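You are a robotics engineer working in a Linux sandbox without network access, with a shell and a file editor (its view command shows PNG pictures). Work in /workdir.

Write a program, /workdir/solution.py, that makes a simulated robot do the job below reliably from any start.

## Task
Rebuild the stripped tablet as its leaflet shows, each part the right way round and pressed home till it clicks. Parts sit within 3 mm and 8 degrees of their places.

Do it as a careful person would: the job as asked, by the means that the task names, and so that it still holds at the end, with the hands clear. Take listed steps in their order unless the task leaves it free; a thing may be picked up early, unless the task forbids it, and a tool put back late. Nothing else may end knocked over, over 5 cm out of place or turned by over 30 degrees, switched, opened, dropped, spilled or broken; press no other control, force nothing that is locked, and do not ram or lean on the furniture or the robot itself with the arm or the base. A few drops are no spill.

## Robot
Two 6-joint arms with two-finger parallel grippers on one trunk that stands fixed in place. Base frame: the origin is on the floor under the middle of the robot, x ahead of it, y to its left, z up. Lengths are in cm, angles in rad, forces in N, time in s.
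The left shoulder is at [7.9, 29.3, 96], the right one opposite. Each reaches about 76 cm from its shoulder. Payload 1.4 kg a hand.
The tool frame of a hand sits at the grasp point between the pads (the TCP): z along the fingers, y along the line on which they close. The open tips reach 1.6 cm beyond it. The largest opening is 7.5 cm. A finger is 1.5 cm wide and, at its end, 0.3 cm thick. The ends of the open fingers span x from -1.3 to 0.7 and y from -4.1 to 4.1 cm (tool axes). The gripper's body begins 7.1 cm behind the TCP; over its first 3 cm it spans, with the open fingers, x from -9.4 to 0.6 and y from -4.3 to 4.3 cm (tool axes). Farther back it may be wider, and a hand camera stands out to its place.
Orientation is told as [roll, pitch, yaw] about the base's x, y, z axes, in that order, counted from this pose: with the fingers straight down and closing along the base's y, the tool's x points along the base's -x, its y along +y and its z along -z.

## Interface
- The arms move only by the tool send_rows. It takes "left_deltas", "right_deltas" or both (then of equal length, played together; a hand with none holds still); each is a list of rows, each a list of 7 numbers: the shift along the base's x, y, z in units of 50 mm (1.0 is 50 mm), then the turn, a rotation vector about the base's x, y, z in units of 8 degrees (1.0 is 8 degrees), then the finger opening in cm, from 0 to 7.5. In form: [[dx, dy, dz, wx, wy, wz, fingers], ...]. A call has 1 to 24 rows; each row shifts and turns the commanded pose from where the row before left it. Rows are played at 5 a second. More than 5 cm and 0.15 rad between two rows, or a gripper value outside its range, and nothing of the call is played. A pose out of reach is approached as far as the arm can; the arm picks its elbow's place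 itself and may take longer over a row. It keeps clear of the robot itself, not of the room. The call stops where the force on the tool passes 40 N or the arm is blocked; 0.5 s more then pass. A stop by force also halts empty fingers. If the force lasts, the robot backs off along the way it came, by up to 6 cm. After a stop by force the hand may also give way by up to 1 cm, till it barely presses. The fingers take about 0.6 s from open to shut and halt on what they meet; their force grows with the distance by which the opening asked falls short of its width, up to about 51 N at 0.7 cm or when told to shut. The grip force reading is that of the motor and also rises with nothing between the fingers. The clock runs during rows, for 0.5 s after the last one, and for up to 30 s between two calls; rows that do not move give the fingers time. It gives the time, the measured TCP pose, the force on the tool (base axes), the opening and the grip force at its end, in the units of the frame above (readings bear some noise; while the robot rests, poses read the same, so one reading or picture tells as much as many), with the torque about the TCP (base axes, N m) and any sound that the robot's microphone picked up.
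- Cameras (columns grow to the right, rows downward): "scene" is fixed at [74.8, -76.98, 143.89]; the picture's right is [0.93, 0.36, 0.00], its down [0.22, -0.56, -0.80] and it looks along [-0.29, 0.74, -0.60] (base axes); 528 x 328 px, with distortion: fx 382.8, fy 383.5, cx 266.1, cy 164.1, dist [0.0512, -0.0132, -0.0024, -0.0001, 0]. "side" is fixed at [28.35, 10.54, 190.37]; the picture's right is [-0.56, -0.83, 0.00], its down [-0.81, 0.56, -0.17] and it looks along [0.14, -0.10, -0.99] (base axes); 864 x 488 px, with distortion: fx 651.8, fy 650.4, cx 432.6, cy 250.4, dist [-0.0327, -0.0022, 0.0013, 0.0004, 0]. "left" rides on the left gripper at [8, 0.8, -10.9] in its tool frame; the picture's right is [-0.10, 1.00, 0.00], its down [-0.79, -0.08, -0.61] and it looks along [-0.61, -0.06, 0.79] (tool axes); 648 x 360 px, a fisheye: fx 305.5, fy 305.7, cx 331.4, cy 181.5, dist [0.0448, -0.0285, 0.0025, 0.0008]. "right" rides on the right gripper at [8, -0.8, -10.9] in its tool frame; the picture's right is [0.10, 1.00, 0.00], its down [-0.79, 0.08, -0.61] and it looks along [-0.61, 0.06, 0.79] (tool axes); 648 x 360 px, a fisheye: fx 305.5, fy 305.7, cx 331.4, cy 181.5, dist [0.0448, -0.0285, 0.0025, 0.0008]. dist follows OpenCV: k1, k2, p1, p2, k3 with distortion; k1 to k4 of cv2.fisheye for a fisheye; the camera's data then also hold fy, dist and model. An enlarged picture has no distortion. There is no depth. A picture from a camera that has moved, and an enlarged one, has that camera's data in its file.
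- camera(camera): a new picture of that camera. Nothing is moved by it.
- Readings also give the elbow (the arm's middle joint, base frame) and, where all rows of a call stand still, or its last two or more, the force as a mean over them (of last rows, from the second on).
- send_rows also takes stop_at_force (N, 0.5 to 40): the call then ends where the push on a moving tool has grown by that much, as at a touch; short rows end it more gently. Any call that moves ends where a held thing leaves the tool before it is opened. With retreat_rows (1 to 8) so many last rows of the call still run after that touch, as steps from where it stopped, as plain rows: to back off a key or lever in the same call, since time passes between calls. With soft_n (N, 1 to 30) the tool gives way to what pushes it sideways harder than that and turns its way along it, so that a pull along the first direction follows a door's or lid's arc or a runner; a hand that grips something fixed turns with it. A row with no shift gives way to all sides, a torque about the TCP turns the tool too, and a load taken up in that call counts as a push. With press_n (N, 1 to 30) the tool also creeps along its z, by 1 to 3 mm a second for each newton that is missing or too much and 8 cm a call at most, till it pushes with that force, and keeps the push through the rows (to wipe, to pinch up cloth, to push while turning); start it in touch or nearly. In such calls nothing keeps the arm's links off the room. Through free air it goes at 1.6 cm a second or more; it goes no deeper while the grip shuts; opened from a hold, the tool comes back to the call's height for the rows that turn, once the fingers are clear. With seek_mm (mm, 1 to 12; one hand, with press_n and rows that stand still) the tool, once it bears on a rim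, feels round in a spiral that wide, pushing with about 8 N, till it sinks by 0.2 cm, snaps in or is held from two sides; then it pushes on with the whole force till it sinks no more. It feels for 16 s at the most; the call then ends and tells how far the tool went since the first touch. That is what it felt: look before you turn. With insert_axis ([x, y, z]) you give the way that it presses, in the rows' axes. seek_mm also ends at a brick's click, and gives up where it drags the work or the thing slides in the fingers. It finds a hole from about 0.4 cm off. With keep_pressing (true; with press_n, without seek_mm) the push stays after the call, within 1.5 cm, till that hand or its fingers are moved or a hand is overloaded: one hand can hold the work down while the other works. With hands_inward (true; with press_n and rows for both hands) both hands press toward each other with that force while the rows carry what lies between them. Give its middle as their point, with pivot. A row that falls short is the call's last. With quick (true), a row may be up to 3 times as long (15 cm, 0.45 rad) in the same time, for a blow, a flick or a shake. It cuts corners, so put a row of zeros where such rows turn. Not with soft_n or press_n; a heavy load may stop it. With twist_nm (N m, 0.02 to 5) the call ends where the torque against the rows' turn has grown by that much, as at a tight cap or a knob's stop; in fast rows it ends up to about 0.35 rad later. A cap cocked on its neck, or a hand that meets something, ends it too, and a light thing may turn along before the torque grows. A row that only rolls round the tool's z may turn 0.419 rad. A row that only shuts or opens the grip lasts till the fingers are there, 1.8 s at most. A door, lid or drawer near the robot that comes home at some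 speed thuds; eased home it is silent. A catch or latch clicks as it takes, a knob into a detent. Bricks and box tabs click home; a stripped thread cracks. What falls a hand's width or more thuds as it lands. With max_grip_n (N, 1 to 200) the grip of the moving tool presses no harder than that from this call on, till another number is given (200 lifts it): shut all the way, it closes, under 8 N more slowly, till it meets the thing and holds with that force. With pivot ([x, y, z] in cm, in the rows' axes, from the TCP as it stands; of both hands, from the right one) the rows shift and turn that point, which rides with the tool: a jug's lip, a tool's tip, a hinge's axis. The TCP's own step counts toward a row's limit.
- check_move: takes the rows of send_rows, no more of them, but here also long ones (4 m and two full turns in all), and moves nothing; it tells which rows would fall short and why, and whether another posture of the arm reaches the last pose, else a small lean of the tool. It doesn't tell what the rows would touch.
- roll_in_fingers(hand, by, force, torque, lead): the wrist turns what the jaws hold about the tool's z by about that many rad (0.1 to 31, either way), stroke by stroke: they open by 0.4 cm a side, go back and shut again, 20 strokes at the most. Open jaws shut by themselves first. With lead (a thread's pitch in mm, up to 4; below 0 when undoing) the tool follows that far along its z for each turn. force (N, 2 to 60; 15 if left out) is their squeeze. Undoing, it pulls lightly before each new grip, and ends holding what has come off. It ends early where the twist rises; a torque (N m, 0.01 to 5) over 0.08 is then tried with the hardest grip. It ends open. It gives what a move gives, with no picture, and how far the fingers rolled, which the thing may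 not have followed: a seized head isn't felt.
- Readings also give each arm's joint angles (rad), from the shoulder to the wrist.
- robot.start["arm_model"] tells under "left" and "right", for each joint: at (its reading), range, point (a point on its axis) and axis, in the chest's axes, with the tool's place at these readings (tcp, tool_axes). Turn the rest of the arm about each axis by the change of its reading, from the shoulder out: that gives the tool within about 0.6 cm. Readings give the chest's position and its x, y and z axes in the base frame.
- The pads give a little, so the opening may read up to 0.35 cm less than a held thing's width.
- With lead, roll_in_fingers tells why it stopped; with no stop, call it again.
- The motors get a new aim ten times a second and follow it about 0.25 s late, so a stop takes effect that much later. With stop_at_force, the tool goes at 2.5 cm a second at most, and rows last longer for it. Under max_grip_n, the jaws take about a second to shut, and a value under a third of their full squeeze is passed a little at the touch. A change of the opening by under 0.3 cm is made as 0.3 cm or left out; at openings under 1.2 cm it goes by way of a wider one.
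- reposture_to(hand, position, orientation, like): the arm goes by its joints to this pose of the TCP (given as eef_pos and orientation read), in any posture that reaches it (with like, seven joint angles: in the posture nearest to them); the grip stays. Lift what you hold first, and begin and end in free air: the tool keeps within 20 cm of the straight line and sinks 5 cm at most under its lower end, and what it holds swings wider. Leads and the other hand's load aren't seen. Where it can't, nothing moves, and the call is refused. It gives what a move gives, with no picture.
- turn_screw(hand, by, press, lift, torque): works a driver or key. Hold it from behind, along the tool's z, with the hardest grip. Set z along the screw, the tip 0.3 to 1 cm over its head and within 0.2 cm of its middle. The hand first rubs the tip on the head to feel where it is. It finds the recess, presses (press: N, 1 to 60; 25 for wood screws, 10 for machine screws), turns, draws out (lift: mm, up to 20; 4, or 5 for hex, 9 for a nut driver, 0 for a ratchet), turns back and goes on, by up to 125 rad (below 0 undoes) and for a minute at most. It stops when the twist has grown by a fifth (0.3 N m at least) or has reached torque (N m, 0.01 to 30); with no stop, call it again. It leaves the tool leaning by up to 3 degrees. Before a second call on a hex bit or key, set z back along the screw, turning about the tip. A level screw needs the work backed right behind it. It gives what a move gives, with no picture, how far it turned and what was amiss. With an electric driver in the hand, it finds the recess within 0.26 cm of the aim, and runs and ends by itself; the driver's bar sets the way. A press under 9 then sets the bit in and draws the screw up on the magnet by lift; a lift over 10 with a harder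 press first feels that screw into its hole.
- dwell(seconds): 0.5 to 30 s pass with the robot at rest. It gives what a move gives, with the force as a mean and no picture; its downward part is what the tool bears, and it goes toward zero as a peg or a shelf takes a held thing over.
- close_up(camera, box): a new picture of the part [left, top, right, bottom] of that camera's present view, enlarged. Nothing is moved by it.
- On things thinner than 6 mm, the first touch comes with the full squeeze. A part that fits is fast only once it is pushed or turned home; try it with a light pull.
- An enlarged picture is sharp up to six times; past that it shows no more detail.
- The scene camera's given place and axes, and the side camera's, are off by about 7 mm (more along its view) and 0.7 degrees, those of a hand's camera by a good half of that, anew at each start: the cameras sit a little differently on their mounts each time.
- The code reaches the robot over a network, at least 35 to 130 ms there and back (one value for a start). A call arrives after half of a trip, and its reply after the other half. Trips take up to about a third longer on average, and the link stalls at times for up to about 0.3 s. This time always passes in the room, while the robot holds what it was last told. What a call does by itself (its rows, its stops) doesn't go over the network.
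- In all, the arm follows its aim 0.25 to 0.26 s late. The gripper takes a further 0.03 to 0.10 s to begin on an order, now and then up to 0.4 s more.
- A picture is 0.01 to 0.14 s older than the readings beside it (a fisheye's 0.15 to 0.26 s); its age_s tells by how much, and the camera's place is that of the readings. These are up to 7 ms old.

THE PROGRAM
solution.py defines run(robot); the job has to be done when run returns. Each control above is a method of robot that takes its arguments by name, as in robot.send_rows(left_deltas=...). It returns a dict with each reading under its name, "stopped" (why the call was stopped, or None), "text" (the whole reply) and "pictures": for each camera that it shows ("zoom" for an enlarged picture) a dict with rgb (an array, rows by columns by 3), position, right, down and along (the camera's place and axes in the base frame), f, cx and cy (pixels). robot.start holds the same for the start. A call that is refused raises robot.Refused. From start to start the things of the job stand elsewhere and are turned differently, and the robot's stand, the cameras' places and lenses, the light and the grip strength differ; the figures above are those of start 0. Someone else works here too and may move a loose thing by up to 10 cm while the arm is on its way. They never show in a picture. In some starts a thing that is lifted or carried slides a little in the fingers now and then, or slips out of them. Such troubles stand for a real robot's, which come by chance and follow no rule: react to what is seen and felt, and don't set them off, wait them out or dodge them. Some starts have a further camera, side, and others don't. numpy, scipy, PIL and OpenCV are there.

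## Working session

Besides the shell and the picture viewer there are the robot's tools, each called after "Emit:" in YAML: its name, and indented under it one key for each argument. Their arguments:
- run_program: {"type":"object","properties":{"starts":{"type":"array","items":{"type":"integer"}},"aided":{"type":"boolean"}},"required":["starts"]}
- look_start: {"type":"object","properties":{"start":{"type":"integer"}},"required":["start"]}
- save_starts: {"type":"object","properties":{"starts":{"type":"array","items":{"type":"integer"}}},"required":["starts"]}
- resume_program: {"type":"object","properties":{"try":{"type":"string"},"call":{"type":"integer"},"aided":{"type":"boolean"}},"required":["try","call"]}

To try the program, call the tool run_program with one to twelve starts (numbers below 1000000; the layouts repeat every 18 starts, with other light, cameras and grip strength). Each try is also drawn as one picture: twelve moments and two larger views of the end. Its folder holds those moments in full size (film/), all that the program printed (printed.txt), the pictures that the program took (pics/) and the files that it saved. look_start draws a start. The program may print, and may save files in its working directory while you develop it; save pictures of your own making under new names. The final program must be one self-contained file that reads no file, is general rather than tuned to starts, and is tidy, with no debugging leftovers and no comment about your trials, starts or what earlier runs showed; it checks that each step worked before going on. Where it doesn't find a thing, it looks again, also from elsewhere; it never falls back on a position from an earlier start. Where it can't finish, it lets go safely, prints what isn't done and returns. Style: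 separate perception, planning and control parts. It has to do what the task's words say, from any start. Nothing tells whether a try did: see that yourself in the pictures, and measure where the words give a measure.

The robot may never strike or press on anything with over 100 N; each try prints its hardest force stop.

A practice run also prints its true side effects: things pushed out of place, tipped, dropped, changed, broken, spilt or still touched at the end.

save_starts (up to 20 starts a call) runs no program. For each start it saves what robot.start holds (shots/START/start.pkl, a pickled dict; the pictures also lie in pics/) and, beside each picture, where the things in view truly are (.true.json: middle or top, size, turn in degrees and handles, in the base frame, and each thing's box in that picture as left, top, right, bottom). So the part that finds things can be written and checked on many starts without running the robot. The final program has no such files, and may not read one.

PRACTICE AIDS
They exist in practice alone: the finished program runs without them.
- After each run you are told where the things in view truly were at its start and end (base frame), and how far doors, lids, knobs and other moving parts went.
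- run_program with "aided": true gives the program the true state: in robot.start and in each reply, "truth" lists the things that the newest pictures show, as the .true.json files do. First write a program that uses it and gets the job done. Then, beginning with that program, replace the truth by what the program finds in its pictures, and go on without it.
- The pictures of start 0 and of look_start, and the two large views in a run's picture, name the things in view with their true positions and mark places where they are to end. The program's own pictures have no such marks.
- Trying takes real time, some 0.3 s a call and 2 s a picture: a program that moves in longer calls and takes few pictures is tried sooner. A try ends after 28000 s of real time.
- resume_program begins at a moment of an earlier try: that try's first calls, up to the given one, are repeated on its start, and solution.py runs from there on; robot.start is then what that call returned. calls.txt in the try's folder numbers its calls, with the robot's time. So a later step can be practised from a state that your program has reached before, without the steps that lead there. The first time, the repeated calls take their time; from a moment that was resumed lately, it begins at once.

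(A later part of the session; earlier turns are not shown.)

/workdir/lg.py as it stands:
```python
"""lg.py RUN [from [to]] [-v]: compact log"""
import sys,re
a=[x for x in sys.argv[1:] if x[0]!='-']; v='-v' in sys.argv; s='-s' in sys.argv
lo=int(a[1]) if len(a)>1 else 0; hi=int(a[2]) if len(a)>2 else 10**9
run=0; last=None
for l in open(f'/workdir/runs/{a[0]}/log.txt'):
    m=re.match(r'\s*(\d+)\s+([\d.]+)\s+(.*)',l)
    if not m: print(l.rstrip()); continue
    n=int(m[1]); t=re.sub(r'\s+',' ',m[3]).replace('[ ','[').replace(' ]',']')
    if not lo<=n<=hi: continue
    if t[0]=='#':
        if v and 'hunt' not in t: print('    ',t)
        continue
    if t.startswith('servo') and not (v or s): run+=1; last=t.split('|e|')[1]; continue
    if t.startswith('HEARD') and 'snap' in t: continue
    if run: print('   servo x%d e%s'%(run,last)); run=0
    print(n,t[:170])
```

Emit:
run_program:
  starts: [146,153,148,147]
  aided: true

```text
start 146: the program ran to its end; ended at 2227 s after 1516 calls; force stops 1, the hardest at 40 N; side effects: none; picture: runs/047_start146/film.png
truly, at the start (base frame, cm): tablet main board middle [58.3, -27.3, 75.6], turned -102.0 degrees; tablet socket board middle [56.3, -36.9, 75.7], turned -102.0 degrees; large shield can middle [52.7, -22.6, 75.5], turned -102.0 degrees; small shield can middle [51.6, -27.7, 75.5], turned -102.0 degrees; copper heat sink middle [50.3, -34.3, 75.5], turned -102.0 degrees; tablet ribbon middle [65.5, -43.6, 75.6], turned -102.0 degrees; rear camera middle [48.1, 37.8, 75.8], turned -107.0 degrees; selfie camera middle [46.9, 33.8, 75.7], turned -107.0 degrees; modem middle [48.9, -41.0, 75.6], turned -102.0 degrees; headphone socket middle [45.7, 29.6, 75.7], turned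 -107.0 degrees; vibration motor middle [55.2, -42.7, 75.6], turned -102.0 degrees; antenna middle [44.2, 24.6, 75.7], turned -107.0 degrees; antenna middle [50.1, 24.5, 75.7], turned -107.0 degrees; tablet speaker middle [53.1, 34.4, 75.8], turned -107.0 degrees; tablet speaker middle [51.7, 29.6, 75.8], turned -107.0 degrees; tablet battery middle [44.4, -16.7, 74.5], turned -90.0 degrees
truly, at the end (base frame, cm): tablet main board middle [62.3, -2.0, 74.7], turned -88.0 degrees; tablet socket board middle [50.3, -2.4, 74.8], turned -88.0 degrees; large shield can middle [62.8, -0.6, 75.0], turned -88.0 degrees; small shield can middle [62.9, -3.8, 75.0], turned -88.0 degrees; copper heat sink middle [62.9, -2.0, 75.3], turned -88.0 degrees; tablet ribbon middle [55.7, -2.2, 75.0], turned -89.0 degrees; rear camera middle [62.2, 7.2, 74.9], turned -88.0 degrees; selfie camera middle [62.9, 4.4, 74.8], turned -88.0 degrees; modem middle [58.0, 7.2, 74.8], turned -89.0 degrees; headphone socket middle [57.4, -12.8, 74.9], turned -88.0 degrees; vibration motor middle [56.1, -10.6, 74.8], turned -73.0 degrees; antenna middle [60.7, -11.7, 74.8], turned -88.0 degrees; antenna middle [63.7, -9.4, 74.8], turned -89.0 degrees; tablet speaker middle [52.1, -11.5, 74.9], turned -88.0 degrees; tablet speaker middle [51.6, 6.9, 74.9], turned -88.0 degrees; tablet battery middle [55.8, -6.2, 74.9], turned -89.0 degrees
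Done: every part has clicked home.
calls 1516 pics 452 clock 2227 real 2300 cpu 455

start 153: the program ran to its end; ended at 4854 s after 2916 calls; force stops 0; side effects: none; picture: runs/047_start153/film.png
truly, at the start (base frame, cm): tablet main board middle [38.3, -20.9, 75.6], turned -95.0 degrees; tablet socket board middle [37.5, -30.7, 75.7], turned -95.0 degrees; large shield can middle [32.1, -16.9, 75.5], turned -95.0 degrees; small shield can middle [31.7, -22.1, 75.5], turned -95.0 degrees; copper heat sink middle [31.1, -28.8, 75.5], turned -95.0 degrees; tablet ribbon middle [47.4, -36.2, 75.6], turned -95.0 degrees; rear camera middle [32.3, 45.0, 75.8], turned -125.0 degrees; selfie camera middle [29.8, 41.5, 75.7], turned -125.0 degrees; modem middle [30.5, -35.7, 75.6], turned -95.0 degrees; headphone socket middle [27.3, 37.9, 75.7], turned -125.0 degrees; vibration motor middle [37.0, -36.5, 75.6], turned -95.0 degrees; antenna middle [24.4, 33.7, 75.7], turned -125.0 degrees; antenna middle [30.0, 31.7, 75.7], turned -125.0 degrees; tablet speaker middle [35.9, 40.2, 75.8], turned -125.0 degrees; tablet speaker middle [33.1, 36.1, 75.8], turned -125.0 degrees; tablet battery middle [27.7, 1.4, 74.9], turned -106.0 degrees
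truly, at the end (base frame, cm): tablet main board middle [44.7, 3.4, 74.7], turned -90.0 degrees; tablet socket board middle [32.7, 3.3, 74.8], turned -90.0 degrees; large shield can middle [45.3, 4.8, 75.0], turned -90.0 degrees; small shield can middle [45.3, 1.6, 75.0], turned -89.0 degrees; copper heat sink middle [45.3, 3.4, 75.3], turned -89.0 degrees; tablet ribbon middle [38.2, 3.3, 75.0], turned -89.0 degrees; rear camera middle [44.8, 12.6, 74.9], turned -90.0 degrees; selfie camera middle [45.5, 9.8, 74.8], turned -89.0 degrees; modem middle [40.6, 12.7, 74.8], turned -89.0 degrees; headphone socket middle [39.6, -7.3, 74.9], turned -90.0 degrees; vibration motor middle [38.4, -5.1, 74.8], turned -90.0 degrees; antenna middle [43.0, -6.2, 74.8], turned -90.0 degrees; antenna middle [46.0, -4.0, 74.8], turned -89.0 degrees; tablet speaker middle [34.4, -5.9, 74.9], turned -89.0 degrees; tablet speaker middle [34.2, 12.5, 74.9], turned -89.0 degrees; tablet battery middle [38.2, -0.7, 74.9], turned -89.0 degrees
Done: every part has clicked home.
calls 2916 pics 899 clock 4854 real 5568 cpu 1588

start 148: the program ran to its end; ended at 2615 s after 1580 calls; force stops 0; side effects: none; picture: runs/047_start148/film.png
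truly, at the start (base frame, cm): tablet main board middle [45.9, -16.8, 75.6], turned -90.0 degrees; tablet socket board middle [45.9, -26.6, 75.7], turned -90.0 degrees; large shield can middle [39.4, -13.4, 75.5], turned -90.0 degrees; small shield can middle [39.4, -18.6, 75.5], turned -90.0 degrees; copper heat sink middle [39.4, -25.3, 75.5], turned -90.0 degrees; tablet ribbon middle [56.3, -31.2, 75.6], turned -90.0 degrees; rear camera middle [40.2, 46.2, 75.8], turned -86.0 degrees; selfie camera middle [40.5, 41.9, 75.7], turned -86.0 degrees; modem middle [39.4, -32.2, 75.6], turned -90.0 degrees; headphone socket middle [40.9, 37.6, 75.7], turned -86.0 degrees; vibration motor middle [45.9, -32.5, 75.6], turned -90.0 degrees; antenna middle [41.2, 32.4, 75.7], turned -86.0 degrees; antenna middle [46.9, 34.4, 75.7], turned -86.0 degrees; tablet speaker middle [46.1, 44.8, 75.8], turned -86.0 degrees; tablet speaker middle [46.5, 39.8, 75.8], turned -86.0 degrees; tablet battery middle [70.9, 15.0, 74.5], turned -169.0 degrees
truly, at the end (base frame, cm): tablet main board middle [57.7, 8.4, 74.7], turned -89.0 degrees; tablet socket board middle [45.7, 8.2, 74.8], turned -89.0 degrees; large shield can middle [58.3, 9.8, 75.0], turned -89.0 degrees; small shield can middle [58.4, 6.6, 75.0], turned -89.0 degrees; copper heat sink middle [58.3, 8.4, 75.3], turned -90.0 degrees; tablet ribbon middle [51.2, 8.3, 75.0], turned -89.0 degrees; rear camera middle [57.7, 17.6, 74.9], turned -89.0 degrees; selfie camera middle [58.4, 14.8, 74.8], turned -89.0 degrees; modem middle [53.5, 17.7, 74.8], turned -89.0 degrees; headphone socket middle [52.7, -2.3, 74.9], turned -89.0 degrees; vibration motor middle [51.5, -0.1, 74.8], turned -93.0 degrees; antenna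 middle [56.1, -1.2, 74.8], turned -89.0 degrees; antenna middle [59.1, 1.0, 74.8], turned -89.0 degrees; tablet speaker middle [47.5, -1.0, 74.9], turned -89.0 degrees; tablet speaker middle [47.1, 17.4, 74.9], turned -89.0 degrees; tablet battery middle [51.0, 12.3, 74.9], turned -89.0 degrees
Done: every part has clicked home.
calls 1580 pics 476 clock 2614 real 2714 cpu 702

start 147: the program ran to its end; ended at 2263 s after 1759 calls; force stops 0; side effects: none; picture: runs/047_start147/film.png
truly, at the start (base frame, cm): tablet main board middle [41.5, -26.3, 75.6], turned -87.0 degrees; tablet socket board middle [42.1, -36.1, 75.7], turned -87.0 degrees; large shield can middle [34.8, -23.3, 75.5], turned -87.0 degrees; small shield can middle [35.1, -28.5, 75.5], turned -87.0 degrees; copper heat sink middle [35.5, -35.2, 75.5], turned -87.0 degrees; tablet ribbon middle [52.7, -40.2, 75.6], turned -87.0 degrees; rear camera middle [36.6, 33.0, 75.8], turned -91.0 degrees; selfie camera middle [36.5, 28.7, 75.7], turned -91.0 degrees; modem middle [36.0, -42.1, 75.6], turned -87.0 degrees; headphone socket middle [36.4, 24.4, 75.7], turned -91.0 degrees; vibration motor middle [42.5, -42.0, 75.6], turned -87.0 degrees; antenna middle [36.3, 19.2, 75.7], turned -91.0 degrees; antenna middle [42.1, 20.6, 75.7], turned -91.0 degrees; tablet speaker middle [42.3, 31.0, 75.8], turned -91.0 degrees; tablet speaker middle [42.2, 26.0, 75.8], turned -91.0 degrees; tablet battery middle [41.1, -1.8, 75.0], turned 21.0 degrees
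truly, at the end (base frame, cm): tablet main board middle [55.4, -0.8, 74.7], turned -75.0 degrees; tablet socket board middle [43.8, -3.8, 74.8], turned -75.0 degrees; large shield can middle [55.6, 0.7, 75.0], turned -75.0 degrees; small shield can middle [56.5, -2.4, 75.0], turned -75.0 degrees; copper heat sink middle [56.0, -0.6, 75.3], turned -76.0 degrees; tablet ribbon middle [49.1, -2.1, 75.0], turned -75.0 degrees; rear camera middle [53.3, 8.2, 74.9], turned -76.0 degrees; selfie camera middle [54.6, 5.6, 74.8], turned -75.0 degrees; modem middle [49.2, 7.3, 74.8], turned -76.0 degrees; headphone socket middle [53.1, -12.4, 74.9], turned -76.0 degrees; vibration motor middle [51.4, -10.5, 74.8], turned -75.0 degrees; antenna middle [56.1, -10.5, 74.8], turned -76.0 degrees; antenna middle [58.5, -7.7, 74.8], turned -76.0 degrees; tablet speaker middle [47.7, -12.3, 74.9], turned -74.0 degrees; tablet speaker middle [43.0, 5.5, 74.9], turned -75.0 degrees; tablet battery middle [50.0, -6.3, 74.9], turned -76.0 degrees
Done: every part has clicked home.
calls 1759 pics 545 clock 2263 real 2437 cpu 431
```

```bash
cd /workdir; python sx.py 047; cat src/40_arm.py
```

```text
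start146 snap 18 pop 0 thud 0 surv@6 183s; clea@118 241s L3 [force on tool passed its lim,J*2,shell or a tray has moved*3,battery has moved,out of reach]; mainboar@249 205s L2 l9 f18 [J*2,shell or a tray has moved,main board has moved]; heatsink@553 63s f24 [slid]; batt@1244 118s L2 f18 [held thing left tool,battery is not in fingers]; cove@1372 235s f24 [shell or a tray has moved*3]
start147 snap 19 pop 2 thud 0 surv@6 189s; clea@97 87s [shell or a tray has moved]; mode@550 147s L2 l4 f24 [modem is not where it was,J*2]; headsock@800 245s L3 l13 [J*5,hand has met something]; batt@1339 80s L2 f18 [battery has moved]; batt@1401 354s L5 P7 f18 [held thing left tool,battery is not in fingers,POP*2,battery can't be taken as pl*2,J*2,shell or a tray has moved]; cove@1657 137s L2 f30 [cover has moved,shell or a tray has moved]
start148 snap 18 pop 0 thud 0 clea@49 712s [shell or a tray has moved]; smalcan@415 174s L3 f12 [fingers missed small can]; heatsink@568 154s L2 f24 [J*2,slid]; mode@771 133s L2 f30 [slid]; cove@1413 236s L2 l4 f30 [cover is not where it was,slid,shell or a tray has moved]
start153 snap 18 pop 0 thud 0 clea@46 221s L4 l6 [J,hand has met something*2]; clea@210 1021s; sockboar@537 2010s L20 l76 f12 [socket board has moved*3,fingers missed socket board*9,J,held thing left tool*3,socket board is not in finge*2,socket board is not where it]; mode@2141 155s f24 [slid*2]; batt@2714 81s L2 f24 [battery has moved]; batt@2768 181s f24


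# ============================================================================
# Control
# ============================================================================

PLAY = np.array([0.010, 0.028, 0.015, 0.019, 0.019, 0.014])     # how far a sliding joint trails its aim
BACKLASH = np.array([0.0027, 0, 0, 0, 0, 0])                    # how far a link may stay behind its motor
SHOULDER = np.eye(6)[1]                                         # the joint that raises and lowers the arm
CLOSE_VIEW = [200, 10, 460, 200]                                # the fingertips and what lies round them


class Ear:
    """What the microphone has told since a part was taken in hand."""

    def __init__(self):
        self.forget()

    def forget(self):
        self.clicks = 0
        self.latched = False    # the part has clicked and not popped loose since
        self.strays = 0         # pops that must have come from other parts

    def listen(self, reply):
        for line in re.findall(r"^heard.*", reply.get("text", ""), re.MULTILINE):
            for sound in re.findall(r"snap|click|pop", line):
                self.clicks += sound != "pop"
                self.strays += sound == "pop" and not self.latched
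                self.latched = sound != "pop"
            LOG("   HEARD", line)  # DEV


class Arm:
    """One arm, steered joint by joint so that each joint's friction can be made up for."""

    def __init__(self, robot, side, ear):
        self.robot, self.side, self.ear = robot, side, ear
        self.chain = Chain(robot.start, side)
        self.belief = Belief(self.chain)
        self.q = None
        self.read(robot.start)
        self.command, self.aim, self.opening = self.tool, self.q, OPEN
        self.told_mount = inv(self.tool) @ Picture(robot.start["pictures"][side]).told
        self.mount = inv(HAND) @ self.told_mount
        self.play = np.array([PLAY, PLAY])      # going up, going down
        self.parked = self.relaxed = False

    # -- readings

    def read(self, reply):
        """Take in the sounds, and the joint angles sharpened by the finer reading of the tool's pose."""
        self.ear.listen(reply)
        q, position, angles, self.width = (np.array(reply[f"{self.side}_{name}"], float)
                                           for name in ("joint angles", "eef_pos", "orientation", "width"))
        q, R = q[JOINTS], Rotation.from_euler("xyz", angles).as_matrix() @ DOWN
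        now, scale = self.chain.forward(q), np.repeat([0.1, 1.0], 3)
        error = np.r_[position - now[:3, 3], rotvec(R @ now[:3, :3].T)] * scale
        J = self.chain.jacobian(q) * scale[:, None]
        self.update(q + np.linalg.solve(J.T @ J + np.eye(6), J.T @ error))

    def update(self, q):
        self.q = q if self.q is None else np.clip(self.q, q - BACKLASH, q + BACKLASH)
        self.tool = self.chain.forward(self.q)

    def hand(self, anchor):
        return self.belief.hand(self.q, anchor)

    def camera(self, anchor):
        return self.hand(anchor) @ self.mount

    def picture(self, view=CLOSE_VIEW):
        reply = self.robot.close_up(camera=self.side, box=view)
        self.ear.listen(reply)
        picture = Picture(reply["pictures"]["zoom"])
        self.update(self.chain.solve(picture.told @ inv(self.told_mount)))
        hide_hand(picture, self.mount, self.width)
        return picture

    def lever(self, anchor, point):
        """Shift of a point (in the hand's frame) per radian of each joint."""
        wrist = apply(inv(self.chain.tool @ HAND), self.chain.wrist)
        reach = self.hand(anchor)[:3, :3] @ (point - wrist)
        return self.chain.lever(self.q, apply(self.tool @ HAND, wrist) + reach)

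    # -- raw motion

    def play_rows(self, rows, **options):
        """Returns what cut the rows short, if anything did."""
        try:
            reply = self.robot.send_rows(**{f"{self.side}_deltas": rows}, **options)
        except self.robot.Refused as refusal:
            return str(refusal)
        self.read(reply)
        short = [line for line in reply["text"].splitlines() if "out of reach" in line]
        return reply["stopped"] or " ".join(short)

    def send(self, aims, **options):
        """Play joint aims, one a row."""
        rows, stride = [], 2.95 if options.get("quick") else 0.98
        aims = self.chain.within(aims, 0.015)
        for aim in aims:
            T = self.chain.forward(aim)
            shift, spin = T[:3, 3] - self.command[:3, 3], rotvec(T[:3, :3] @ self.command[:3, :3].T)
            count = int(max(np.linalg.norm(shift) / 5, np.linalg.norm(spin) / 0.15) / stride) + 1
            rows += [(np.r_[shift / 5, np.degrees(spin) / 8] / count).tolist() + [self.opening]] * count
            self.command = T
        self.aim, self.relaxed = aims[-1], False
        before = self.q  # DEV
        for first in range(0, len(rows), 24):
            trouble = self.play_rows(rows[first:first + 24], **options)
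            if trouble:
                self.recover()
                raise Setback(trouble)
        MOTION(self, before, aims)  # DEV

    def recover(self):
        """After a stop the command is lost: draw back and set it anew."""
        for _ in range(3):
            outward = (self.tool[:3, 3] - self.chain.points[0]) * (1, 1, 0)
            away = unit(unit(outward) * np.clip((38 - np.linalg.norm(outward)) / 25, -0.6, 0.6) + (0, 0, 1))
            self.play_rows([[*(0.25 * away).tolist(), 0, 0, 0, self.opening]] * 4)
            if self.reposture(self.chain.within(self.chain.inverse(pose(away) @ self.tool)[0], 0.15)):
                return
        self.command = self.tool

    def reposture(self, q):
        """Go to joint angles in one swing; this also tells where the command stands."""
        T = self.chain.forward(q)
        angles = Rotation.from_matrix(T[:3, :3] @ DOWN).as_euler("xyz")
        try:
            reply = self.robot.reposture_to(hand=self.side, position=T[:3, 3].tolist(), orientation=angles.tolist(),
                                            like=np.insert(self.q, 2, 0).tolist())
        except self.robot.Refused:
            return False
        self.read(reply)
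        self.aim, self.command, self.relaxed = q, T, False
        return not reply["stopped"]

    def synchronise(self):
        """Set the command anew: hard pushes and the other arm's stops shift it unannounced."""
        self.reposture(self.chain.within(self.rest(), 0.03))

    def fingers(self, opening, **options):
        """Open or shut the fingers, in a row of their own so that it lasts till they are there."""
        if not self.relaxed and np.abs(self.rest() - self.aim).max() > 0.003:
            self.relax()
        self.opening = float(np.clip(opening, 0, OPEN))
        self.send([self.aim], **options)

    # -- motion that makes up for friction

    def lead(self, direction):
        """How far the aim must run ahead of joints that are to move that way, or to stay."""
        return np.where(direction > 0, self.play[0], np.where(direction < 0, -self.play[1], (self.play[0] - self.play[1]) / 2))

    def rest(self):
        """The aim at which no joint is urged either way."""
        return self.q + self.lead(np.zeros(6))

    def follow(self, path, load=None):
        """Move through joint angles, one a row, and come to rest at the last.
        `load` is added to the aims; without one the move also measures the friction."""
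        path = np.array([self.q, *path])
        direction, aims, run = np.zeros(6), [], np.zeros(6)
        for k in range(1, len(path)):
            ahead = path[min(k + 2, len(path) - 1)] - path[k - 1]
            turning = np.where(np.abs(ahead) > 0.003, np.sign(ahead), direction)
            run = np.where(turning == direction, run, 0) + np.abs(path[k] - path[k - 1])
            direction = turning
            aims.append(path[k] + self.lead(direction) + (0 if load is None else load))
        self.send(aims + aims[-1:])
        if load is None:
            self.learn(direction * (run > 0.015))

    def learn(self, direction):
        """Take note of how far the joints that have just slid freely stay behind their aims."""
        lag = np.clip((self.aim - self.q) * direction, 0.2 * PLAY, 2.5 * PLAY)
        for row, way in enumerate((1, -1)):
            self.play[row] += np.where(direction == way, 0.35 * (lag - self.play[row]), 0)

    def line(self, start, end, pace):
        """Joint angles from start to end, eased, with the tool's height changing evenly
        and the hand clear of the robot."""
        A, B = self.chain.forward(start), self.chain.forward(end)
        length = max(np.linalg.norm(B[:3, 3] - A[:3, 3]) / pace, np.abs(end - start).max() / 0.11)
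        path = []
        for share in np.linspace(0, 1, int(1.25 * length) + 3)[1:-1]:
            share = 0.5 * share + 0.25 * (1 - np.cos(np.pi * share))
            T = self.chain.forward(start + share * (end - start))
            T[2, 3] = A[2, 3] + share * (B[2, 3] - A[2, 3])
            T[[0, 2], 3] += max(0, -self_clearance(T))
            path.append(self.chain.inverse(T)[0])
        return path + [end]

    def glide(self, goal, pace=1.5, load=None):
        self.follow(self.line(self.q, goal, pace), load)

    def travel(self, above, goal, pace=4.0):
        """Straight up to one posture and across to another."""
        rise = self.line(self.q, above, 2.0) if np.abs(above - self.q).max() > 0.004 else []
        self.follow(rise + self.line(above, goal, pace))

    def nudge(self, steps):
        """Turn stuck wrist joints by a few milliradians with short pulses."""
        if np.abs(steps).max() > 0.024:
            steps = steps * (np.abs(steps) > 0.008)
            return self.follow([self.q + steps / 2, self.q + steps])
        way, count = np.sign(steps) * (np.abs(steps) > 0.0008), int(np.abs(steps).max() / 0.008) + 1
        self.send([self.q + self.lead(way) + way * (0.007 + 2.8 * np.abs(steps) / count), self.rest()] * count)

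    def sink(self, depth, touching=False):
        """Lower the tool (or raise it) by the shoulder alone, while friction holds the other joints.
        Unless it may be touching something, it goes on till it has got there. Returns how far it sank."""
        rate, height = -self.chain.jacobian(self.q)[2, 1], self.tool[2, 3]
        goal, way = self.q[1] + depth / rate, np.sign(depth / rate) * SHOULDER
        for _ in range(1 if touching else 4):
            start, run = self.q + self.lead(way), (goal - self.q[1]) * SHOULDER
            start += way * max(0, way @ (self.aim - start))
            before, count = self.q, int(abs(run[1] * rate) / 0.35) + 2
            self.send([start + run * min(1, k / count) for k in range(1, count + 2)])
            if not touching and way @ (self.q - before) > 0.004:
                self.learn(way)
            if (goal - self.q[1]) * way[1] * abs(rate) < 0.12 + 0.15 * abs(depth):
                break
        self.relax()
        return height - self.tool[2, 3]

    def dwell(self, seconds):
        self.read(self.robot.dwell(seconds=seconds))

    def relax(self):
        """Take the urge off the joints, so that none slips on later."""
        self.send([self.rest()])
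        self.relaxed = True

    def ramp(self, aim, count):
        self.send([self.aim + (aim - self.aim) * min(1, k / count) for k in range(1, count + 2)])
```

```bash
cd /workdir && python lg.py 047_start146 1372 1520 | cut -c1-200; cat src/30_kinematics.py
```

```text
1372 DONE battery [-0.003 0.015 0. 0. 0. -0.004] TRUE tablet battery [47.1, -8.5, 74.9] yaw -88.0 tilt 0 z [74.6, 75.2]
1372 CHECKPOINT 1372 == fit cover pics 422 real 2075s cpu 418s
1372 haul 5.2 against inf [-10.5 0. 0.]
1372 slide cover left spot [0. -6.7 0.88] shift [-10.5 0. 0.] pitch 34
1379 WAY 0.00 cover
1381 WAY 0.00 cover
   servo x1 e 0.6
1384 WAY 0.00 cover
   servo x1 e 0.5
1388 went [-10.836 0.241 -0.277] hand turned [-0.002 0.011 0.017] lag [0.01 0.017 0.05 0.116 -0.013 0.03]
1392 WAY 0.00 cover
1392 dragged to [66.346 26.833 73.987] yaw -90 tilt 0
1392 haul 3.0 against 4.6 [-2.298 1.928 0.]
1392 route left cost 4.6 + 0.1 pitch 34 at [-0. -1.136 1.9] w 2.4 open 3.4 4.359999999999999 final tilt 0.00
1400 WAY -0.16 cover
   servo x1 e 3.7
1402 WAY -0.06 cover
   servo x4 e 0.2
1415 closed w 2.36 tips at [0.018 -1.158 1.943]
1425 watch [-0.055 -0.633 5.516 -0.019 0.005 -0.005] 
1427 watch [-0.097 -0.596 0.598 -0.021 0.011 -0.003] 
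   servo x1 e 9.9
1430 watch [0.062 -0.421 0.959 -0.014 0.004 -0.004] 
   servo x1 e 8.8
1432 watch [0.089 0.01 1.099 0.004 0.003 0.002] 
   servo x1 e 3.9
1434 watch [0.267 0.193 1.221 0.011 -0.002 -0.001] 
   servo x1 e 1.5
1436 watch [0.253 0.219 1.229 0.012 -0.001 -0.001] 
   servo x1 e 1.3
1439 watch [0.003 0.017 0.295 0.001 0.01 -0.] 
1439 landed [0.003 0.016 0.055 0.001 0.01 -0.] gap -0.08 drop 0.00
1443 watch [0.009 0.013 0.227 0. 0.001 0.] 
1443 lies [0.009 0.013 -0.013 0. 0.001 0.]
   servo x1 e 0.6
1454 pushed 12 lag 7.8 tip [-0.144 0.065 3.199]
1455 pushed 18 lag 10.9 tip [-0.138 0.054 3.195]
1456 pushed 24 lag 14.0 tip [-0.154 0.066 3.198]
1457 STOPPED send_rows stopped in row 4 (left hand): the arm was blocked (hand on something outside); the commanded pose is now the measured one
1463 watch [-0.02 0.01 0.101 -0. 0. 0.] 
1463 DONE cover [-0.02 0.01 -0.029 -0. 0. 0.] 
1463 shell at [2.345 -10.17 0. 0. 0. 0.033]
1463 slide cover right spot [-0. 0. 3.11] shift [4.866 1.15 0.] pitch 20
   servo x2 e 0.3
1476 went [4.187 1.172 -0.149] hand turned [-0.01 0.022 0.005] lag [-0.023 0.072 -0.007 -0.093 0.011 -0.025]
1481 SETBACK the shell or a tray has moved
1481 shell at [1.282 -6.402 0. 0. 0. 0.033]
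1481 slide cover right spot [-0. 0. 3.11] shift [4.897 1.009 0.] pitch 20
   servo x1 e 0.7
1490 went [4.142 1.075 -0.36] hand turned [-0.012 0.021 0.011] lag [-0.026 0.079 -0.015 -0.047 0.056 -0.003]
1491 went [4.75 1.024 -0.302] hand turned [-0.003 0.009 0.007] lag [-0.026 0.066 0.002 -0.061 0.058 0.003]
1496 SETBACK the shell or a tray has moved
1496 shell at [0.229 -2.734 0. 0. 0. 0.043]
1496 slide cover right spot [-0. 0. 3.11] shift [2.732 0.244 0.] pitch 20
   servo x1 e 0.9
1506 went [1.779 0.328 -0.291] hand turned [-0.018 0.031 0.008] lag [-0.033 0.081 0.012 -0.055 -0.009 -0.024]
1507 went [1.801 0.279 -0.282] hand turned [-0.016 0.031 0.01] lag [-0.04 0.079 0.016 -0.091 -0.005 -0.023]
1508 went [3.83 0.289 -0.219] hand turned [0.026 -0.024 0.001] lag [-0.028 0.065 0.025 -0.051 0.008 -0.014]
1513 SETBACK the shell or a tray has moved
1513 shell at [0.114 -1.277 0. 0. 0. 0.036]


# ============================================================================
# Planning
# ============================================================================

JOINTS = [0, 1, 3, 4, 5, 6]     # the six real joints among the seven readings
DOWN = np.diag([-1.0, 1.0, -1.0])   # the tool's axes with the fingers straight down
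OPEN = 7.5                      # the fingers' widest opening
STIFFNESS = np.array([8000, 8000, 8000, 1000, 1000, 1000.0])    # of the joints, in N cm per radian
SIGHT_LINE = np.array([-0.41, 0, 0.91])     # through the middle of the close view, in the hand's axes


class Chain:
    """One arm: a turning base, three joints in its plane, and two at the wrist."""

    def __init__(self, start, side):
        model = start["arm_model"][side]
        chest = pose(start["chest position"], np.array(start["chest axes"]).T)
        self.limits = np.array(model["range"])[JOINTS]
        self.points = apply(chest, np.array(model["point"])[JOINTS])
        self.axes = unit(np.array(model["axis"])[JOINTS] @ chest[:3, :3].T)
        self.tool = chest @ pose(model["tcp"], Rotation.from_matrix(np.array(model["tool_axes"]).T).as_matrix())
        self.tool, self.points, self.axes = self.frames(-np.array(model["at"])[JOINTS])
        self.wrist = np.array([self.points[5, 0], self.points[4, 1], self.points[4, 2]])
        self.limits[2, 0] = -np.arctan2(*(self.points[3] - self.points[2])[[0, 2]])     # a straight elbow

    def within(self, q, margin):
        """The nearest joint angles that keep a margin from the limits."""
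        return np.clip(q, self.limits[:, 0] + margin, self.limits[:, 1] - margin)

    def frames(self, q):
        """The tool's pose and every joint's point and axis at the angles q."""
        T, points, axes = np.eye(4), [], []
        for point, axis, angle in zip(self.points, self.axes, q):
            points.append(apply(T, point))
            axes.append(T[:3, :3] @ axis)
            R = turn(axis * angle)
            T = T @ pose(point - R @ point, R)
        return T @ self.tool, np.array(points), np.array(axes)

    def forward(self, q):
        return self.frames(q)[0]

    def jacobian(self, q):
        """Shift of the TCP and turn of the tool (base axes) per radian of each joint."""
        T, points, axes = self.frames(q)
        return np.vstack([np.cross(axes, T[:3, 3] - points).T, axes.T])

    def lever(self, q, point):
        """Shift of a point that rides with the tool, per radian of each joint."""
        _, points, axes = self.frames(q)
        return np.cross(axes, point - points).T

    def inverse(self, T):
        """Joint angles for a tool pose, and the room left to the nearest limit:
        cm of stretch, or tenths of a radian at a joint. Below zero it is out of reach."""
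        base, shoulder, elbow, forearm = self.points[:4]
        wrist = apply(T @ inv(self.tool), self.wrist)
        azimuth = np.arctan2(wrist[1] - base[1], wrist[0] - base[0])
        plane = turn((0, 0, -azimuth))
        z = plane @ T[:3, 2]
        lean = np.arctan2(z[0], z[2]) % (2 * np.pi)
        span = (plane @ (wrist - base) + base - shoulder
                - (self.wrist[2] - forearm[2]) * np.array([np.sin(lean), 0, np.cos(lean)]))[[0, 2]]
        upper, lower = (elbow - shoulder)[[0, 2]], (forearm - elbow)[[0, 2]]
        a, b, c = (np.linalg.norm(v) for v in (upper, lower, span))
        bend = np.arccos(np.clip((c * c - a * a - b * b) / (2 * a * b), -1, 1))
        q = np.zeros(6)
        q[0] = azimuth * self.axes[0, 2]
        q[1] = np.arctan2(*span) - np.arctan2(b * np.sin(bend), a + b * np.cos(bend))
        q[2] = bend - np.arctan2(*lower)
        q[3] = lean - q[1] - q[2]
        q[4] = np.arccos(np.clip(z[1] * self.tool[1, 2], -1, 1))
        R = turn((0, 0, azimuth)) @ turn((0, lean, 0)) @ turn(self.axes[4] * q[4])
        q[5] = rotvec(R.T @ T[:3, :3] @ self.tool[:3, :3].T) @ self.axes[5]
        margins = np.minimum(q - self.limits[:, 0], self.limits[:, 1] - q)
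        return q, min(a + b - c, 10 * margins.min())

    def solve(self, T):
        """Joint angles that match a pose within reach exactly."""
        q = self.inverse(T)[0]
        for _ in range(2):
            now = self.forward(q)
            error = np.r_[T[:3, 3] - now[:3, 3], rotvec(T[:3, :3] @ now[:3, :3].T)]
            q = q + np.clip(np.linalg.lstsq(self.jacobian(q), error, rcond=1e-5)[0], -0.01, 0.01)
        return q
```

```bash
cd /workdir && python lg.py 047_start146 40 250 | cut -c1-200
```

```text
51 mount right [-0.04 0.34 -0.056]
55 oddity 0.000 [49.773 10.554 74.95]
55 found battery 0.90 [43.812 -16.176 74.21] yaw -90 tilt 0
58 oddity 0.020 [64.372 1.684 74.95]
58 found battery 0.88 [68.858 -0.11 74.613] yaw 62 tilt 4
58 CHECKPOINT 58 surveyed pics 36 real 308s cpu 142s
58 == clear battery [43.812 -16.176 74.21]
58 route right cost 0.0 + 0.2 pitch 10 at [-0. -0.4 0.24] w 5.6 open 6.6 7.5 [17. -13. -0.35 0. 0. 1.571] tilt 0.00
   servo x3 e 0.6
71 closed w 5.55 tips at [0.003 -0.558 0.242]
   servo x1 e 0.6
82 landed [-0.097 -0.068 -0.024 0.061 -0.006 -0.] gap -0.30 drop 0.00
86 lies [-0.076 0.023 -0.058 0.062 -0.007 0.002]
86 route right cost 0.2 + 0.2 pitch 10 at [-0. -0.4 0.24] w 5.6 open 6.6 7.5 [21. -13. -0.35 0. 0. 1.571] tilt 0.00
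   servo x4 e 0.5
101 closed w 5.55 tips at [0.005 -0.341 0.305]
   servo x2 e 0.8
114 landed [-0.154 -0.058 -0.031 0.063 -0.003 -0.] gap -0.30 drop 0.00
118 lies [-1.247 0.266 0. 0. 0. 0.022]
118 == clear battery [68.858 -0.11 74.613]
118 haul 23.7 against inf [-4.229 -1.539 0.]
118 slide battery left spot [-1.5 2.9 0.64] shift [-4.229 -1.539 0.] pitch 40
   servo x1 e 0.7
131 went [-4.266 -1.522 -0.394] hand turned [-0.001 -0.001 0.002] lag [0.024 0.018 0.048 0.126 0.001 -0.005]
136 dragged to [65.173 -1.831 74.725] yaw 58 tilt 1
136 haul 4.2 against inf [-9.867 3.591 0.]
136 slide battery right spot [-1.5 2.9 0.64] shift [-9.867 3.591 0.] pitch 34
   servo x2 e 0.6
151 STOPPED send_rows stopped in row 12 (right hand): the force on the tool passed its limit at 40 N (the readings are from after the stop); the commanded pose is now the mea
153 SETBACK stopped in row 12 (right hand): the force on the tool passed its limit at 40 N (the readings are from after the stop); the commanded pose is now the measured one
153 haul 4.2 against inf [-9.867 3.591 0.]
153 slide battery right spot [-1.5 2.9 0.64] shift [-9.867 3.591 0.] pitch 28
   servo x1 e 0.6
162 went [-10.108 2.851 -0.84] hand turned [-0.026 0.017 -0.013] lag [0.028 0.007 0.048 0.086 -0.029 -0.008]
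163 went [-10.453 3.044 -0.798] hand turned [-0.02 0.015 -0.01] lag [0.026 0.004 0.031 0.082 -0.041 -0.016]
164 went [-10.49 3.132 -0.788] hand turned [-0.02 0.015 -0.007] lag [0.023 0.001 0.015 0.076 -0.053 -0.023]
170 JUMP [-1.349 2.764 1.504 -0.008 -0.046 0.086] doubt 0.37
172 JUMP [-1.348 2.767 1.494 -0.009 -0.046 0.086] doubt 0.36
173 SETBACK the shell or a tray has moved
173 route left cost 1.5 + 2.3 pitch 28 at [0. 0.159 0.24] w 5.6 open 6.6 7.5 [-22.191 5.137 -0.35 0. 0. 1.473] tilt 0.00
179 SETBACK the battery has moved
179 haul 3.0 against 5.8 [-9.867 3.591 0.]
179 route left cost 5.8 + 2.3 pitch 34 at [0. 3.291 0.24] w 5.6 open 6.6 7.5 [-19.205 4.845 -0.35 0. 0. 1.473] tilt 0.00
   servo x3 e 0.6
191 closed w 5.51 tips at [0.008 3.508 0.121]
197 SETBACK out of reach
197 route left cost 0.0 + 0.2 pitch 34 at [0.004 3.485 0.118] w 5.7 open 6.7 None [-19.497 1.859 -0.35 -0. -0. -2.454] tilt 0.00
   servo x3 e 0.8
214 landed [0.203 0.173 0.022 0.006 -0.004 -0.] gap -0.02 drop 0.00
218 lies [0.195 0.221 0. 0. 0. -0.002]
218 shell at [-1.414 -2.952 0. 0. 0. 0.097]
218 slide shell right spot [0. -3. 0.02] shift [-4.862 -1.165 0.] pitch 20
   servo x1 e 0.7
230 went [-4.822 -1.489 -0.194] hand turned [0.003 0.009 -0.022] lag [0.024 0.046 0.065 0.157 0.02 -0.019]
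235 SETBACK the shell or a tray has moved
235 shell at [-0.781 -6.433 0. 0. 0. 0.091]
235 slide shell right spot [0. -3. 0.02] shift [-2.563 -0.795 0.] pitch 10
   servo x1 e 0.8
245 went [-3.087 -1.346 -0.124] hand turned [-0.012 0.024 -0.005] lag [0.02 0.036 0.061 0.092 -0.047 0.045]
249 SETBACK the shell or a tray has moved
249 shell at [0.24 -8.961 0. 0. 0. 0.092]
249 CHECKPOINT 249 == fit main board pics 84 real 648s cpu 228s
249 route right cost 3.4 + 3.9 pitch 10 at [2.925 0. 0.045] w 4.0 open 5.0 6.0 final tilt 0.10
```

```bash
cd /workdir && grep -l "other arm" runs/*/log.txt; grep -h "other arm" runs/*/log.txt | cut -c1-200 | head -20; echo; grep -h "SETBACK.*out of reach," runs/0[34]*/log.txt | cut -c1-220 | head -20
```

```text
runs/020_start10/log.txt
runs/020_start19/log.txt
runs/020_start25/log.txt
runs/020_start28/log.txt
1050 1335.9    SETBACK left hand out of reach, approached as far as the arm can: row 13 (row 13: the arm would meet the other arm; short by 2.9 cm and 0.0 rad)
1054 1339.1    SETBACK left hand out of reach, approached as far as the arm can: row 1 (row 1: the arm would meet the other arm; short by 2.8 cm and 0.035 rad)
1058 1342.4    SETBACK left hand out of reach, approached as far as the arm can: row 1 (row 1: the arm would meet the other arm; short by 1.7 cm and 0.017 rad)
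1062 1345.8    SETBACK left hand out of reach, approached as far as the arm can: row 2 (row 2: the arm would meet the other arm; short by 1.5 cm and 0.017 rad)
1070 1350.1    SETBACK left hand out of reach, approached as far as the arm can: row 2 (row 2: the arm would meet the other arm; short by 0.4 cm and 0.0 rad)
1078 1353.7    SETBACK left hand out of reach, approached as far as the arm can: row 1 (row 1: the arm would meet the other arm; short by 1.0 cm and 0.017 rad)
1086 1357.3    SETBACK left hand out of reach, approached as far as the arm can: row 1 (row 1: the arm would meet the other arm; short by 1.5 cm and 0.017 rad)
1094 1360.9    SETBACK left hand out of reach, approached as far as the arm can: row 1 (row 1: the arm would meet the other arm; short by 1.5 cm and 0.017 rad)
1102 1364.5    SETBACK left hand out of reach, approached as far as the arm can: row 1 (row 1: the arm would meet the other arm; short by 1.6 cm and 0.017 rad)
1110 1368.1    SETBACK left hand out of reach, approached as far as the arm can: row 1 (row 1: the arm would meet the other arm; short by 1.6 cm and 0.017 rad)
 313  406.4    SETBACK left hand out of reach, approached as far as the arm can: row 12 (row 12: the arm would meet the other arm; short by 2.0 cm and 0.017 rad)
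 317  409.4    SETBACK left hand out of reach, approached as far as the arm can: row 1 (row 1: the arm would meet the other arm; short by 2.7 cm and 0.017 rad)
 321  412.5    SETBACK left hand out of reach, approached as far as the arm can: row 1 (row 1: the arm would meet the other arm; short by 1.4 cm and 0.017 rad)
 325  415.5    SETBACK left hand out of reach, approached as far as the arm can: row 1 (row 1: the arm would meet the other arm; short by 0.4 cm and 0.0 rad)
 333  419.0    SETBACK left hand out of reach, approached as far as the arm can: row 1 (row 1: the arm would meet the other arm; short by 0.4 cm and 0.0 rad)
 341  422.4    SETBACK left hand out of reach, approached as far as the arm can: row 1 (row 1: the arm would meet the other arm; short by 2.1 cm and 0.017 rad)
 349  425.7    SETBACK left hand out of reach, approached as far as the arm can: row 1 (row 1: the arm would meet the other arm; short by 2.7 cm and 0.017 rad)
 357  429.1    SETBACK left hand out of reach, approached as far as the arm can: row 1 (row 1: the arm would meet the other arm; short by 2.5 cm and 0.017 rad)
 365  432.4    SETBACK left hand out of reach, approached as far as the arm can: row 1 (row 1: the arm would meet the other arm; short by 2.5 cm and 0.017 rad)
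 373  435.8    SETBACK left hand out of reach, approached as far as the arm can: row 1 (row 1: the arm would meet the other arm; short by 2.6 cm and 0.017 rad)

 533  592.8    SETBACK right hand out of reach, approached as far as the arm can: row 2 (row 2: the arm can't take that pose from this posture; short by 1.3 cm and 0.017 rad)
 479  563.1    SETBACK right hand out of reach, approached as far as the arm can: row 1 (row 1: the arm can't take that pose from this posture; short by 1.7 cm and 0.017 rad)
 193  269.8    SETBACK right hand out of reach, approached as far as the arm can: row 1 (row 1: joint 4 at its end (1 is at the shoulder); short by 1.1 cm and 0.087 rad)
1073 1344.8    SETBACK right hand out of reach, approached as far as the arm can: row 9 (row 9: the arm would meet the robot's body; short by 0.3 cm and 0.07 rad)
1083 1358.1    SETBACK right hand out of reach, approached as far as the arm can: row 1 (row 1: the arm would meet the robot's body; short by 0.5 cm and 0.052 rad)
1087 1362.6    SETBACK right hand out of reach, approached as far as the arm can: row 1 (row 1: the arm would meet the robot's body; short by 0.4 cm and 0.017 rad)
1091 1367.2    SETBACK right hand out of reach, approached as far as the arm can: row 2 (row 2: the arm would meet the robot's body; short by 1.6 cm and 0.07 rad)
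1095 1372.0    SETBACK right hand out of reach, approached as far as the arm can: row 2 (row 2: the arm would meet the robot's body; short by 0.6 cm and 0.017 rad)
1099 1376.7    SETBACK right hand out of reach, approached as far as the arm can: row 2 (row 2: the arm would meet the robot's body; short by 0.9 cm and 0.035 rad)
1103 1381.5    SETBACK right hand out of reach, approached as far as the arm can: row 1 (row 1: the arm would meet the robot's body; short by 0.5 cm and 0.017 rad)
1107 1386.3    SETBACK right hand out of reach, approached as far as the arm can: row 1 (row 1: the arm would meet the robot's body; short by 0.7 cm and 0.017 rad)
1111 1391.2    SETBACK right hand out of reach, approached as far as the arm can: row 2 (row 2: the arm would meet the robot's body; short by 1.2 cm and 0.052 rad)
1115 1396.0    SETBACK right hand out of reach, approached as far as the arm can: row 1 (row 1: the arm would meet the robot's body; short by 0.6 cm and 0.017 rad)
1119 1400.8    SETBACK right hand out of reach, approached as far as the arm can: row 2 (row 2: the arm would meet the robot's body; short by 1.2 cm and 0.052 rad)
1123 1405.8    SETBACK right hand out of reach, approached as far as the arm can: row 2 (row 2: the arm would meet the robot's body; short by 1.3 cm and 0.052 rad)
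1127 1410.3    SETBACK right hand out of reach, approached as far as the arm can: row 1 (row 1: the arm would meet the robot's body; short by 0.5 cm and 0.017 rad)
1131 1415.0    SETBACK right hand out of reach, approached as far as the arm can: row 2 (row 2: the arm would meet the robot's body; short by 0.8 cm and 0.035 rad)
1135 1419.6    SETBACK right hand out of reach, approached as far as the arm can: row 1 (row 1: the arm would meet the robot's body; short by 0.5 cm and 0.017 rad)
1139 1424.3    SETBACK right hand out of reach, approached as far as the arm can: row 1 (row 1: the arm would meet the robot's body; short by 0.4 cm and 0.017 rad)
1143 1429.2    SETBACK right hand out of reach, approached as far as the arm can: row 2 (row 2: the arm would meet the robot's body; short by 1.2 cm and 0.052 rad)
```

```bash
cd /workdir && python lg.py 047_start153 40 900 | cut -c1-170 | grep -v "servo x\|oddity"
```

```text
42 mount right [-0.265 0.113 0.016]
46 found battery 0.94 [36.229 -9.151 74.803] yaw 84 tilt 11
46 CHECKPOINT 46 surveyed pics 26 real 202s cpu 82s
46 == clear battery [36.229 -9.151 74.803]
46 route right cost 0.1 + 0.1 pitch 10 at [0. 0.4 0.24] w 5.6 open 6.6 7.5 [0. -12.5 -0.35 -0. -0. -1.571] tilt 0.00
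58 closed w 5.52 tips at [-0.003 0.498 0.145]
91 landed [-0.239 -0.182 1.086 0.044 0.011 -0.003] gap 0.87 drop 0.00
94 landed [-0.312 -0.218 1.138 0.059 0.005 -0.003] gap 0.88 drop 0.00
97 landed [-0.377 -0.286 1.163 0.075 -0.004 -0.003] gap 0.84 drop 0.00
101 lies [-0.56 -0.485 0.922 0.035 0.076 -0.075]
101 route right cost 0.1 + 0.1 pitch 10 at [0. 0.4 0.24] w 5.6 open 6.6 7.5 [4. -12.5 -0.35 -0. -0. -1.571] tilt 0.00
114 JUMP [0.25 0.156 0.136 -0.002 0.004 0.] doubt 0.09
121 closed w 5.54 tips at [-0.005 0.234 0.018]
133 SETBACK the hand has met something
133 route right cost 0.0 + 0.1 pitch 10 at [-0.003 0.226 -0.003] w 5.7 open 6.7 None [0. -12.5 -0.35 -0. -0. -1.571] tilt 0.00
176 SETBACK the hand has met something
176 route right cost 0.0 + 0.1 pitch 14 at [-0.002 0.21 -0.045] w 5.7 open 6.7 None [-4. -12.5 -0.35 -0. -0. -1.571] tilt 0.00
199 landed [-0.081 -0.203 1.019 -0. -0.001 0.002] gap 1.01 drop 0.09
202 landed [-0.076 -0.197 1.04 0.012 -0.007 0.002] gap 0.97 drop 0.09
205 landed [-0.118 -0.204 1.04 0.023 -0.012 0.003] gap 0.91 drop 0.09
210 lies [-0.224 -0.17 0.836 0. 0.082 -0.001]
210 == clear battery [39.559 2.747 74.55]
485 shell at [0. 0. 0. 0. 0. 0.]
485 CHECKPOINT 485 == fit main board pics 153 real 1655s cpu 745s
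485 route right cost 0.6 + 0.1 pitch 20 at [0.25 -0. -0.12] w 4.0 open 5.0 6.0 final tilt 0.00
500 closed w 3.92 tips at [0.368 -0.007 -0.113]
515 landed [-0.004 -0.015 -0.012 -0.013 -0.008 -0.002] gap -0.07 drop 0.07
520 lies [-0.015 -0.022 0. 0. 0. -0.002]
530 pushed 12 lag 6.3 tip [0.202 -0.378 0.177]
531 pushed 18 lag 9.0 tip [0.152 -0.367 0.149]
532 pushed 24 lag 11.6 tip [0.144 -0.341 0.037]
537 DONE main board [-0.001 0.006 0. 0. 0. -0.001] TRUE tablet main board [44.2, 3.1, 74.7] yaw -90.0 tilt 0 z [74.6, 74.9]
537 CHECKPOINT 537 == fit socket board pics 167 real 1726s cpu 752s
537 route right cost 0.5 + 0.1 pitch 10 at [-0. -0.4 -0.12] w 4.4 open 5.4 6.4 final tilt 0.00
552 closed w 4.30 tips at [-0.004 -0.37 -0.186]
583 landed [-0.341 0.242 0.689 0.01 0.021 0.001] gap 0.64 drop 0.21
586 landed [-0.342 0.244 0.685 0.01 0.021 0.001] gap 0.63 drop 0.21
589 landed [-0.337 0.293 0.599 0.008 0.021 0.001] gap 0.55 drop 0.21
613 landed [-0.338 0.338 0.591 0.01 0.024 -0.] gap 0.53 drop 0.21
616 landed [-0.339 0.333 0.603 0.009 0.025 0.001] gap 0.54 drop 0.21
619 landed [-0.341 0.333 0.604 0.009 0.024 0.] gap 0.54 drop 0.21
643 landed [-0.328 0.294 0.696 0.009 0.026 0.] gap 0.63 drop 0.21
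646 landed [-0.331 0.295 0.696 0.009 0.025 -0.] gap 0.63 drop 0.21
649 landed [-0.331 0.296 0.693 0.009 0.026 0.001] gap 0.63 drop 0.21
661 landed [-0.328 0.335 0.616 0.008 0.023 -0.002] gap 0.56 drop 0.21
664 landed [-0.328 0.337 0.616 0.009 0.025 -0.] gap 0.55 drop 0.21
667 landed [-0.329 0.337 0.617 0.008 0.025 -0.] gap 0.55 drop 0.21
675 landed [-0.313 0.358 0.593 0.007 0.024 -0.002] gap 0.53 drop 0.21
678 landed [-0.317 0.337 0.637 0.006 0.024 -0.002] gap 0.58 drop 0.21
681 landed [-0.317 0.333 0.646 0.005 0.024 -0.002] gap 0.59 drop 0.21
685 lies [-0.34 0.318 0.841 0.082 0.002 0.004]
685 route left cost 0.6 + 0.1 pitch 10 at [-0. -0.4 -0.12] w 4.4 open 5.4 6.4 final tilt 0.00
704 closed w 4.30 tips at [0.005 -0.279 -0.03]
727 landed [0.389 0.367 0.642 0.012 -0.014 0.001] gap 0.60 drop 0.07
730 landed [0.399 0.382 0.631 0.011 -0.014 0.001] gap 0.59 drop 0.07
733 landed [0.405 0.379 0.635 0.011 -0.013 0.002] gap 0.60 drop 0.07
752 landed [0.388 0.37 0.61 0.008 -0.01 0.001] gap 0.58 drop 0.07
755 landed [0.391 0.375 0.613 0.007 -0.01 0.001] gap 0.59 drop 0.07
758 landed [0.391 0.375 0.607 0.007 -0.01 0.001] gap 0.58 drop 0.07
777 landed [0.374 0.374 0.605 0.006 -0.01 -0.] gap 0.58 drop 0.07
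780 landed [0.379 0.379 0.604 0.006 -0.01 -0.] gap 0.58 drop 0.07
783 landed [0.38 0.383 0.603 0.006 -0.01 -0.001] gap 0.58 drop 0.07
806 landed [0.369 0.409 0.602 0.006 -0.009 -0.001] gap 0.58 drop 0.07
809 landed [0.39 0.412 0.603 0.006 -0.008 0.] gap 0.58 drop 0.07
812 landed [0.403 0.416 0.606 0.005 -0.007 0.001] gap 0.59 drop 0.07
829 landed [0.315 0.397 0.605 0.004 -0.005 -0.006] gap 0.59 drop 0.07
832 landed [0.325 0.404 0.602 0.004 -0.005 -0.006] gap 0.59 drop 0.07
835 landed [0.336 0.41 0.605 0.004 -0.005 -0.005] gap 0.59 drop 0.07
839 lies [0.163 0.796 0.492 -0.652 0.012 -0.047]
839 righting left cost 0.2 tilt 37 -> 20 hand tilt 13 -> 4 w 4.4 at [27.097 -1.371 74.328]
859 SETBACK the socket board has moved
859 route left cost 0.6 + 0.1 pitch 10 at [-0. -0.4 -0.12] w 4.4 open 5.4 6.4 final tilt 0.00
875 SETBACK the fingers missed the socket board
875 route right cost 0.6 + 0.1 pitch 10 at [-0. -0.4 -0.12] w 4.4 open 5.4 6.4 final tilt 0.00
892 SETBACK the fingers missed the socket board
892 route right cost 1.6 + 0.1 pitch 10 at [-0. -0.675 0.045] w 4.4 open 5.4 6.4 final tilt 0.00
```

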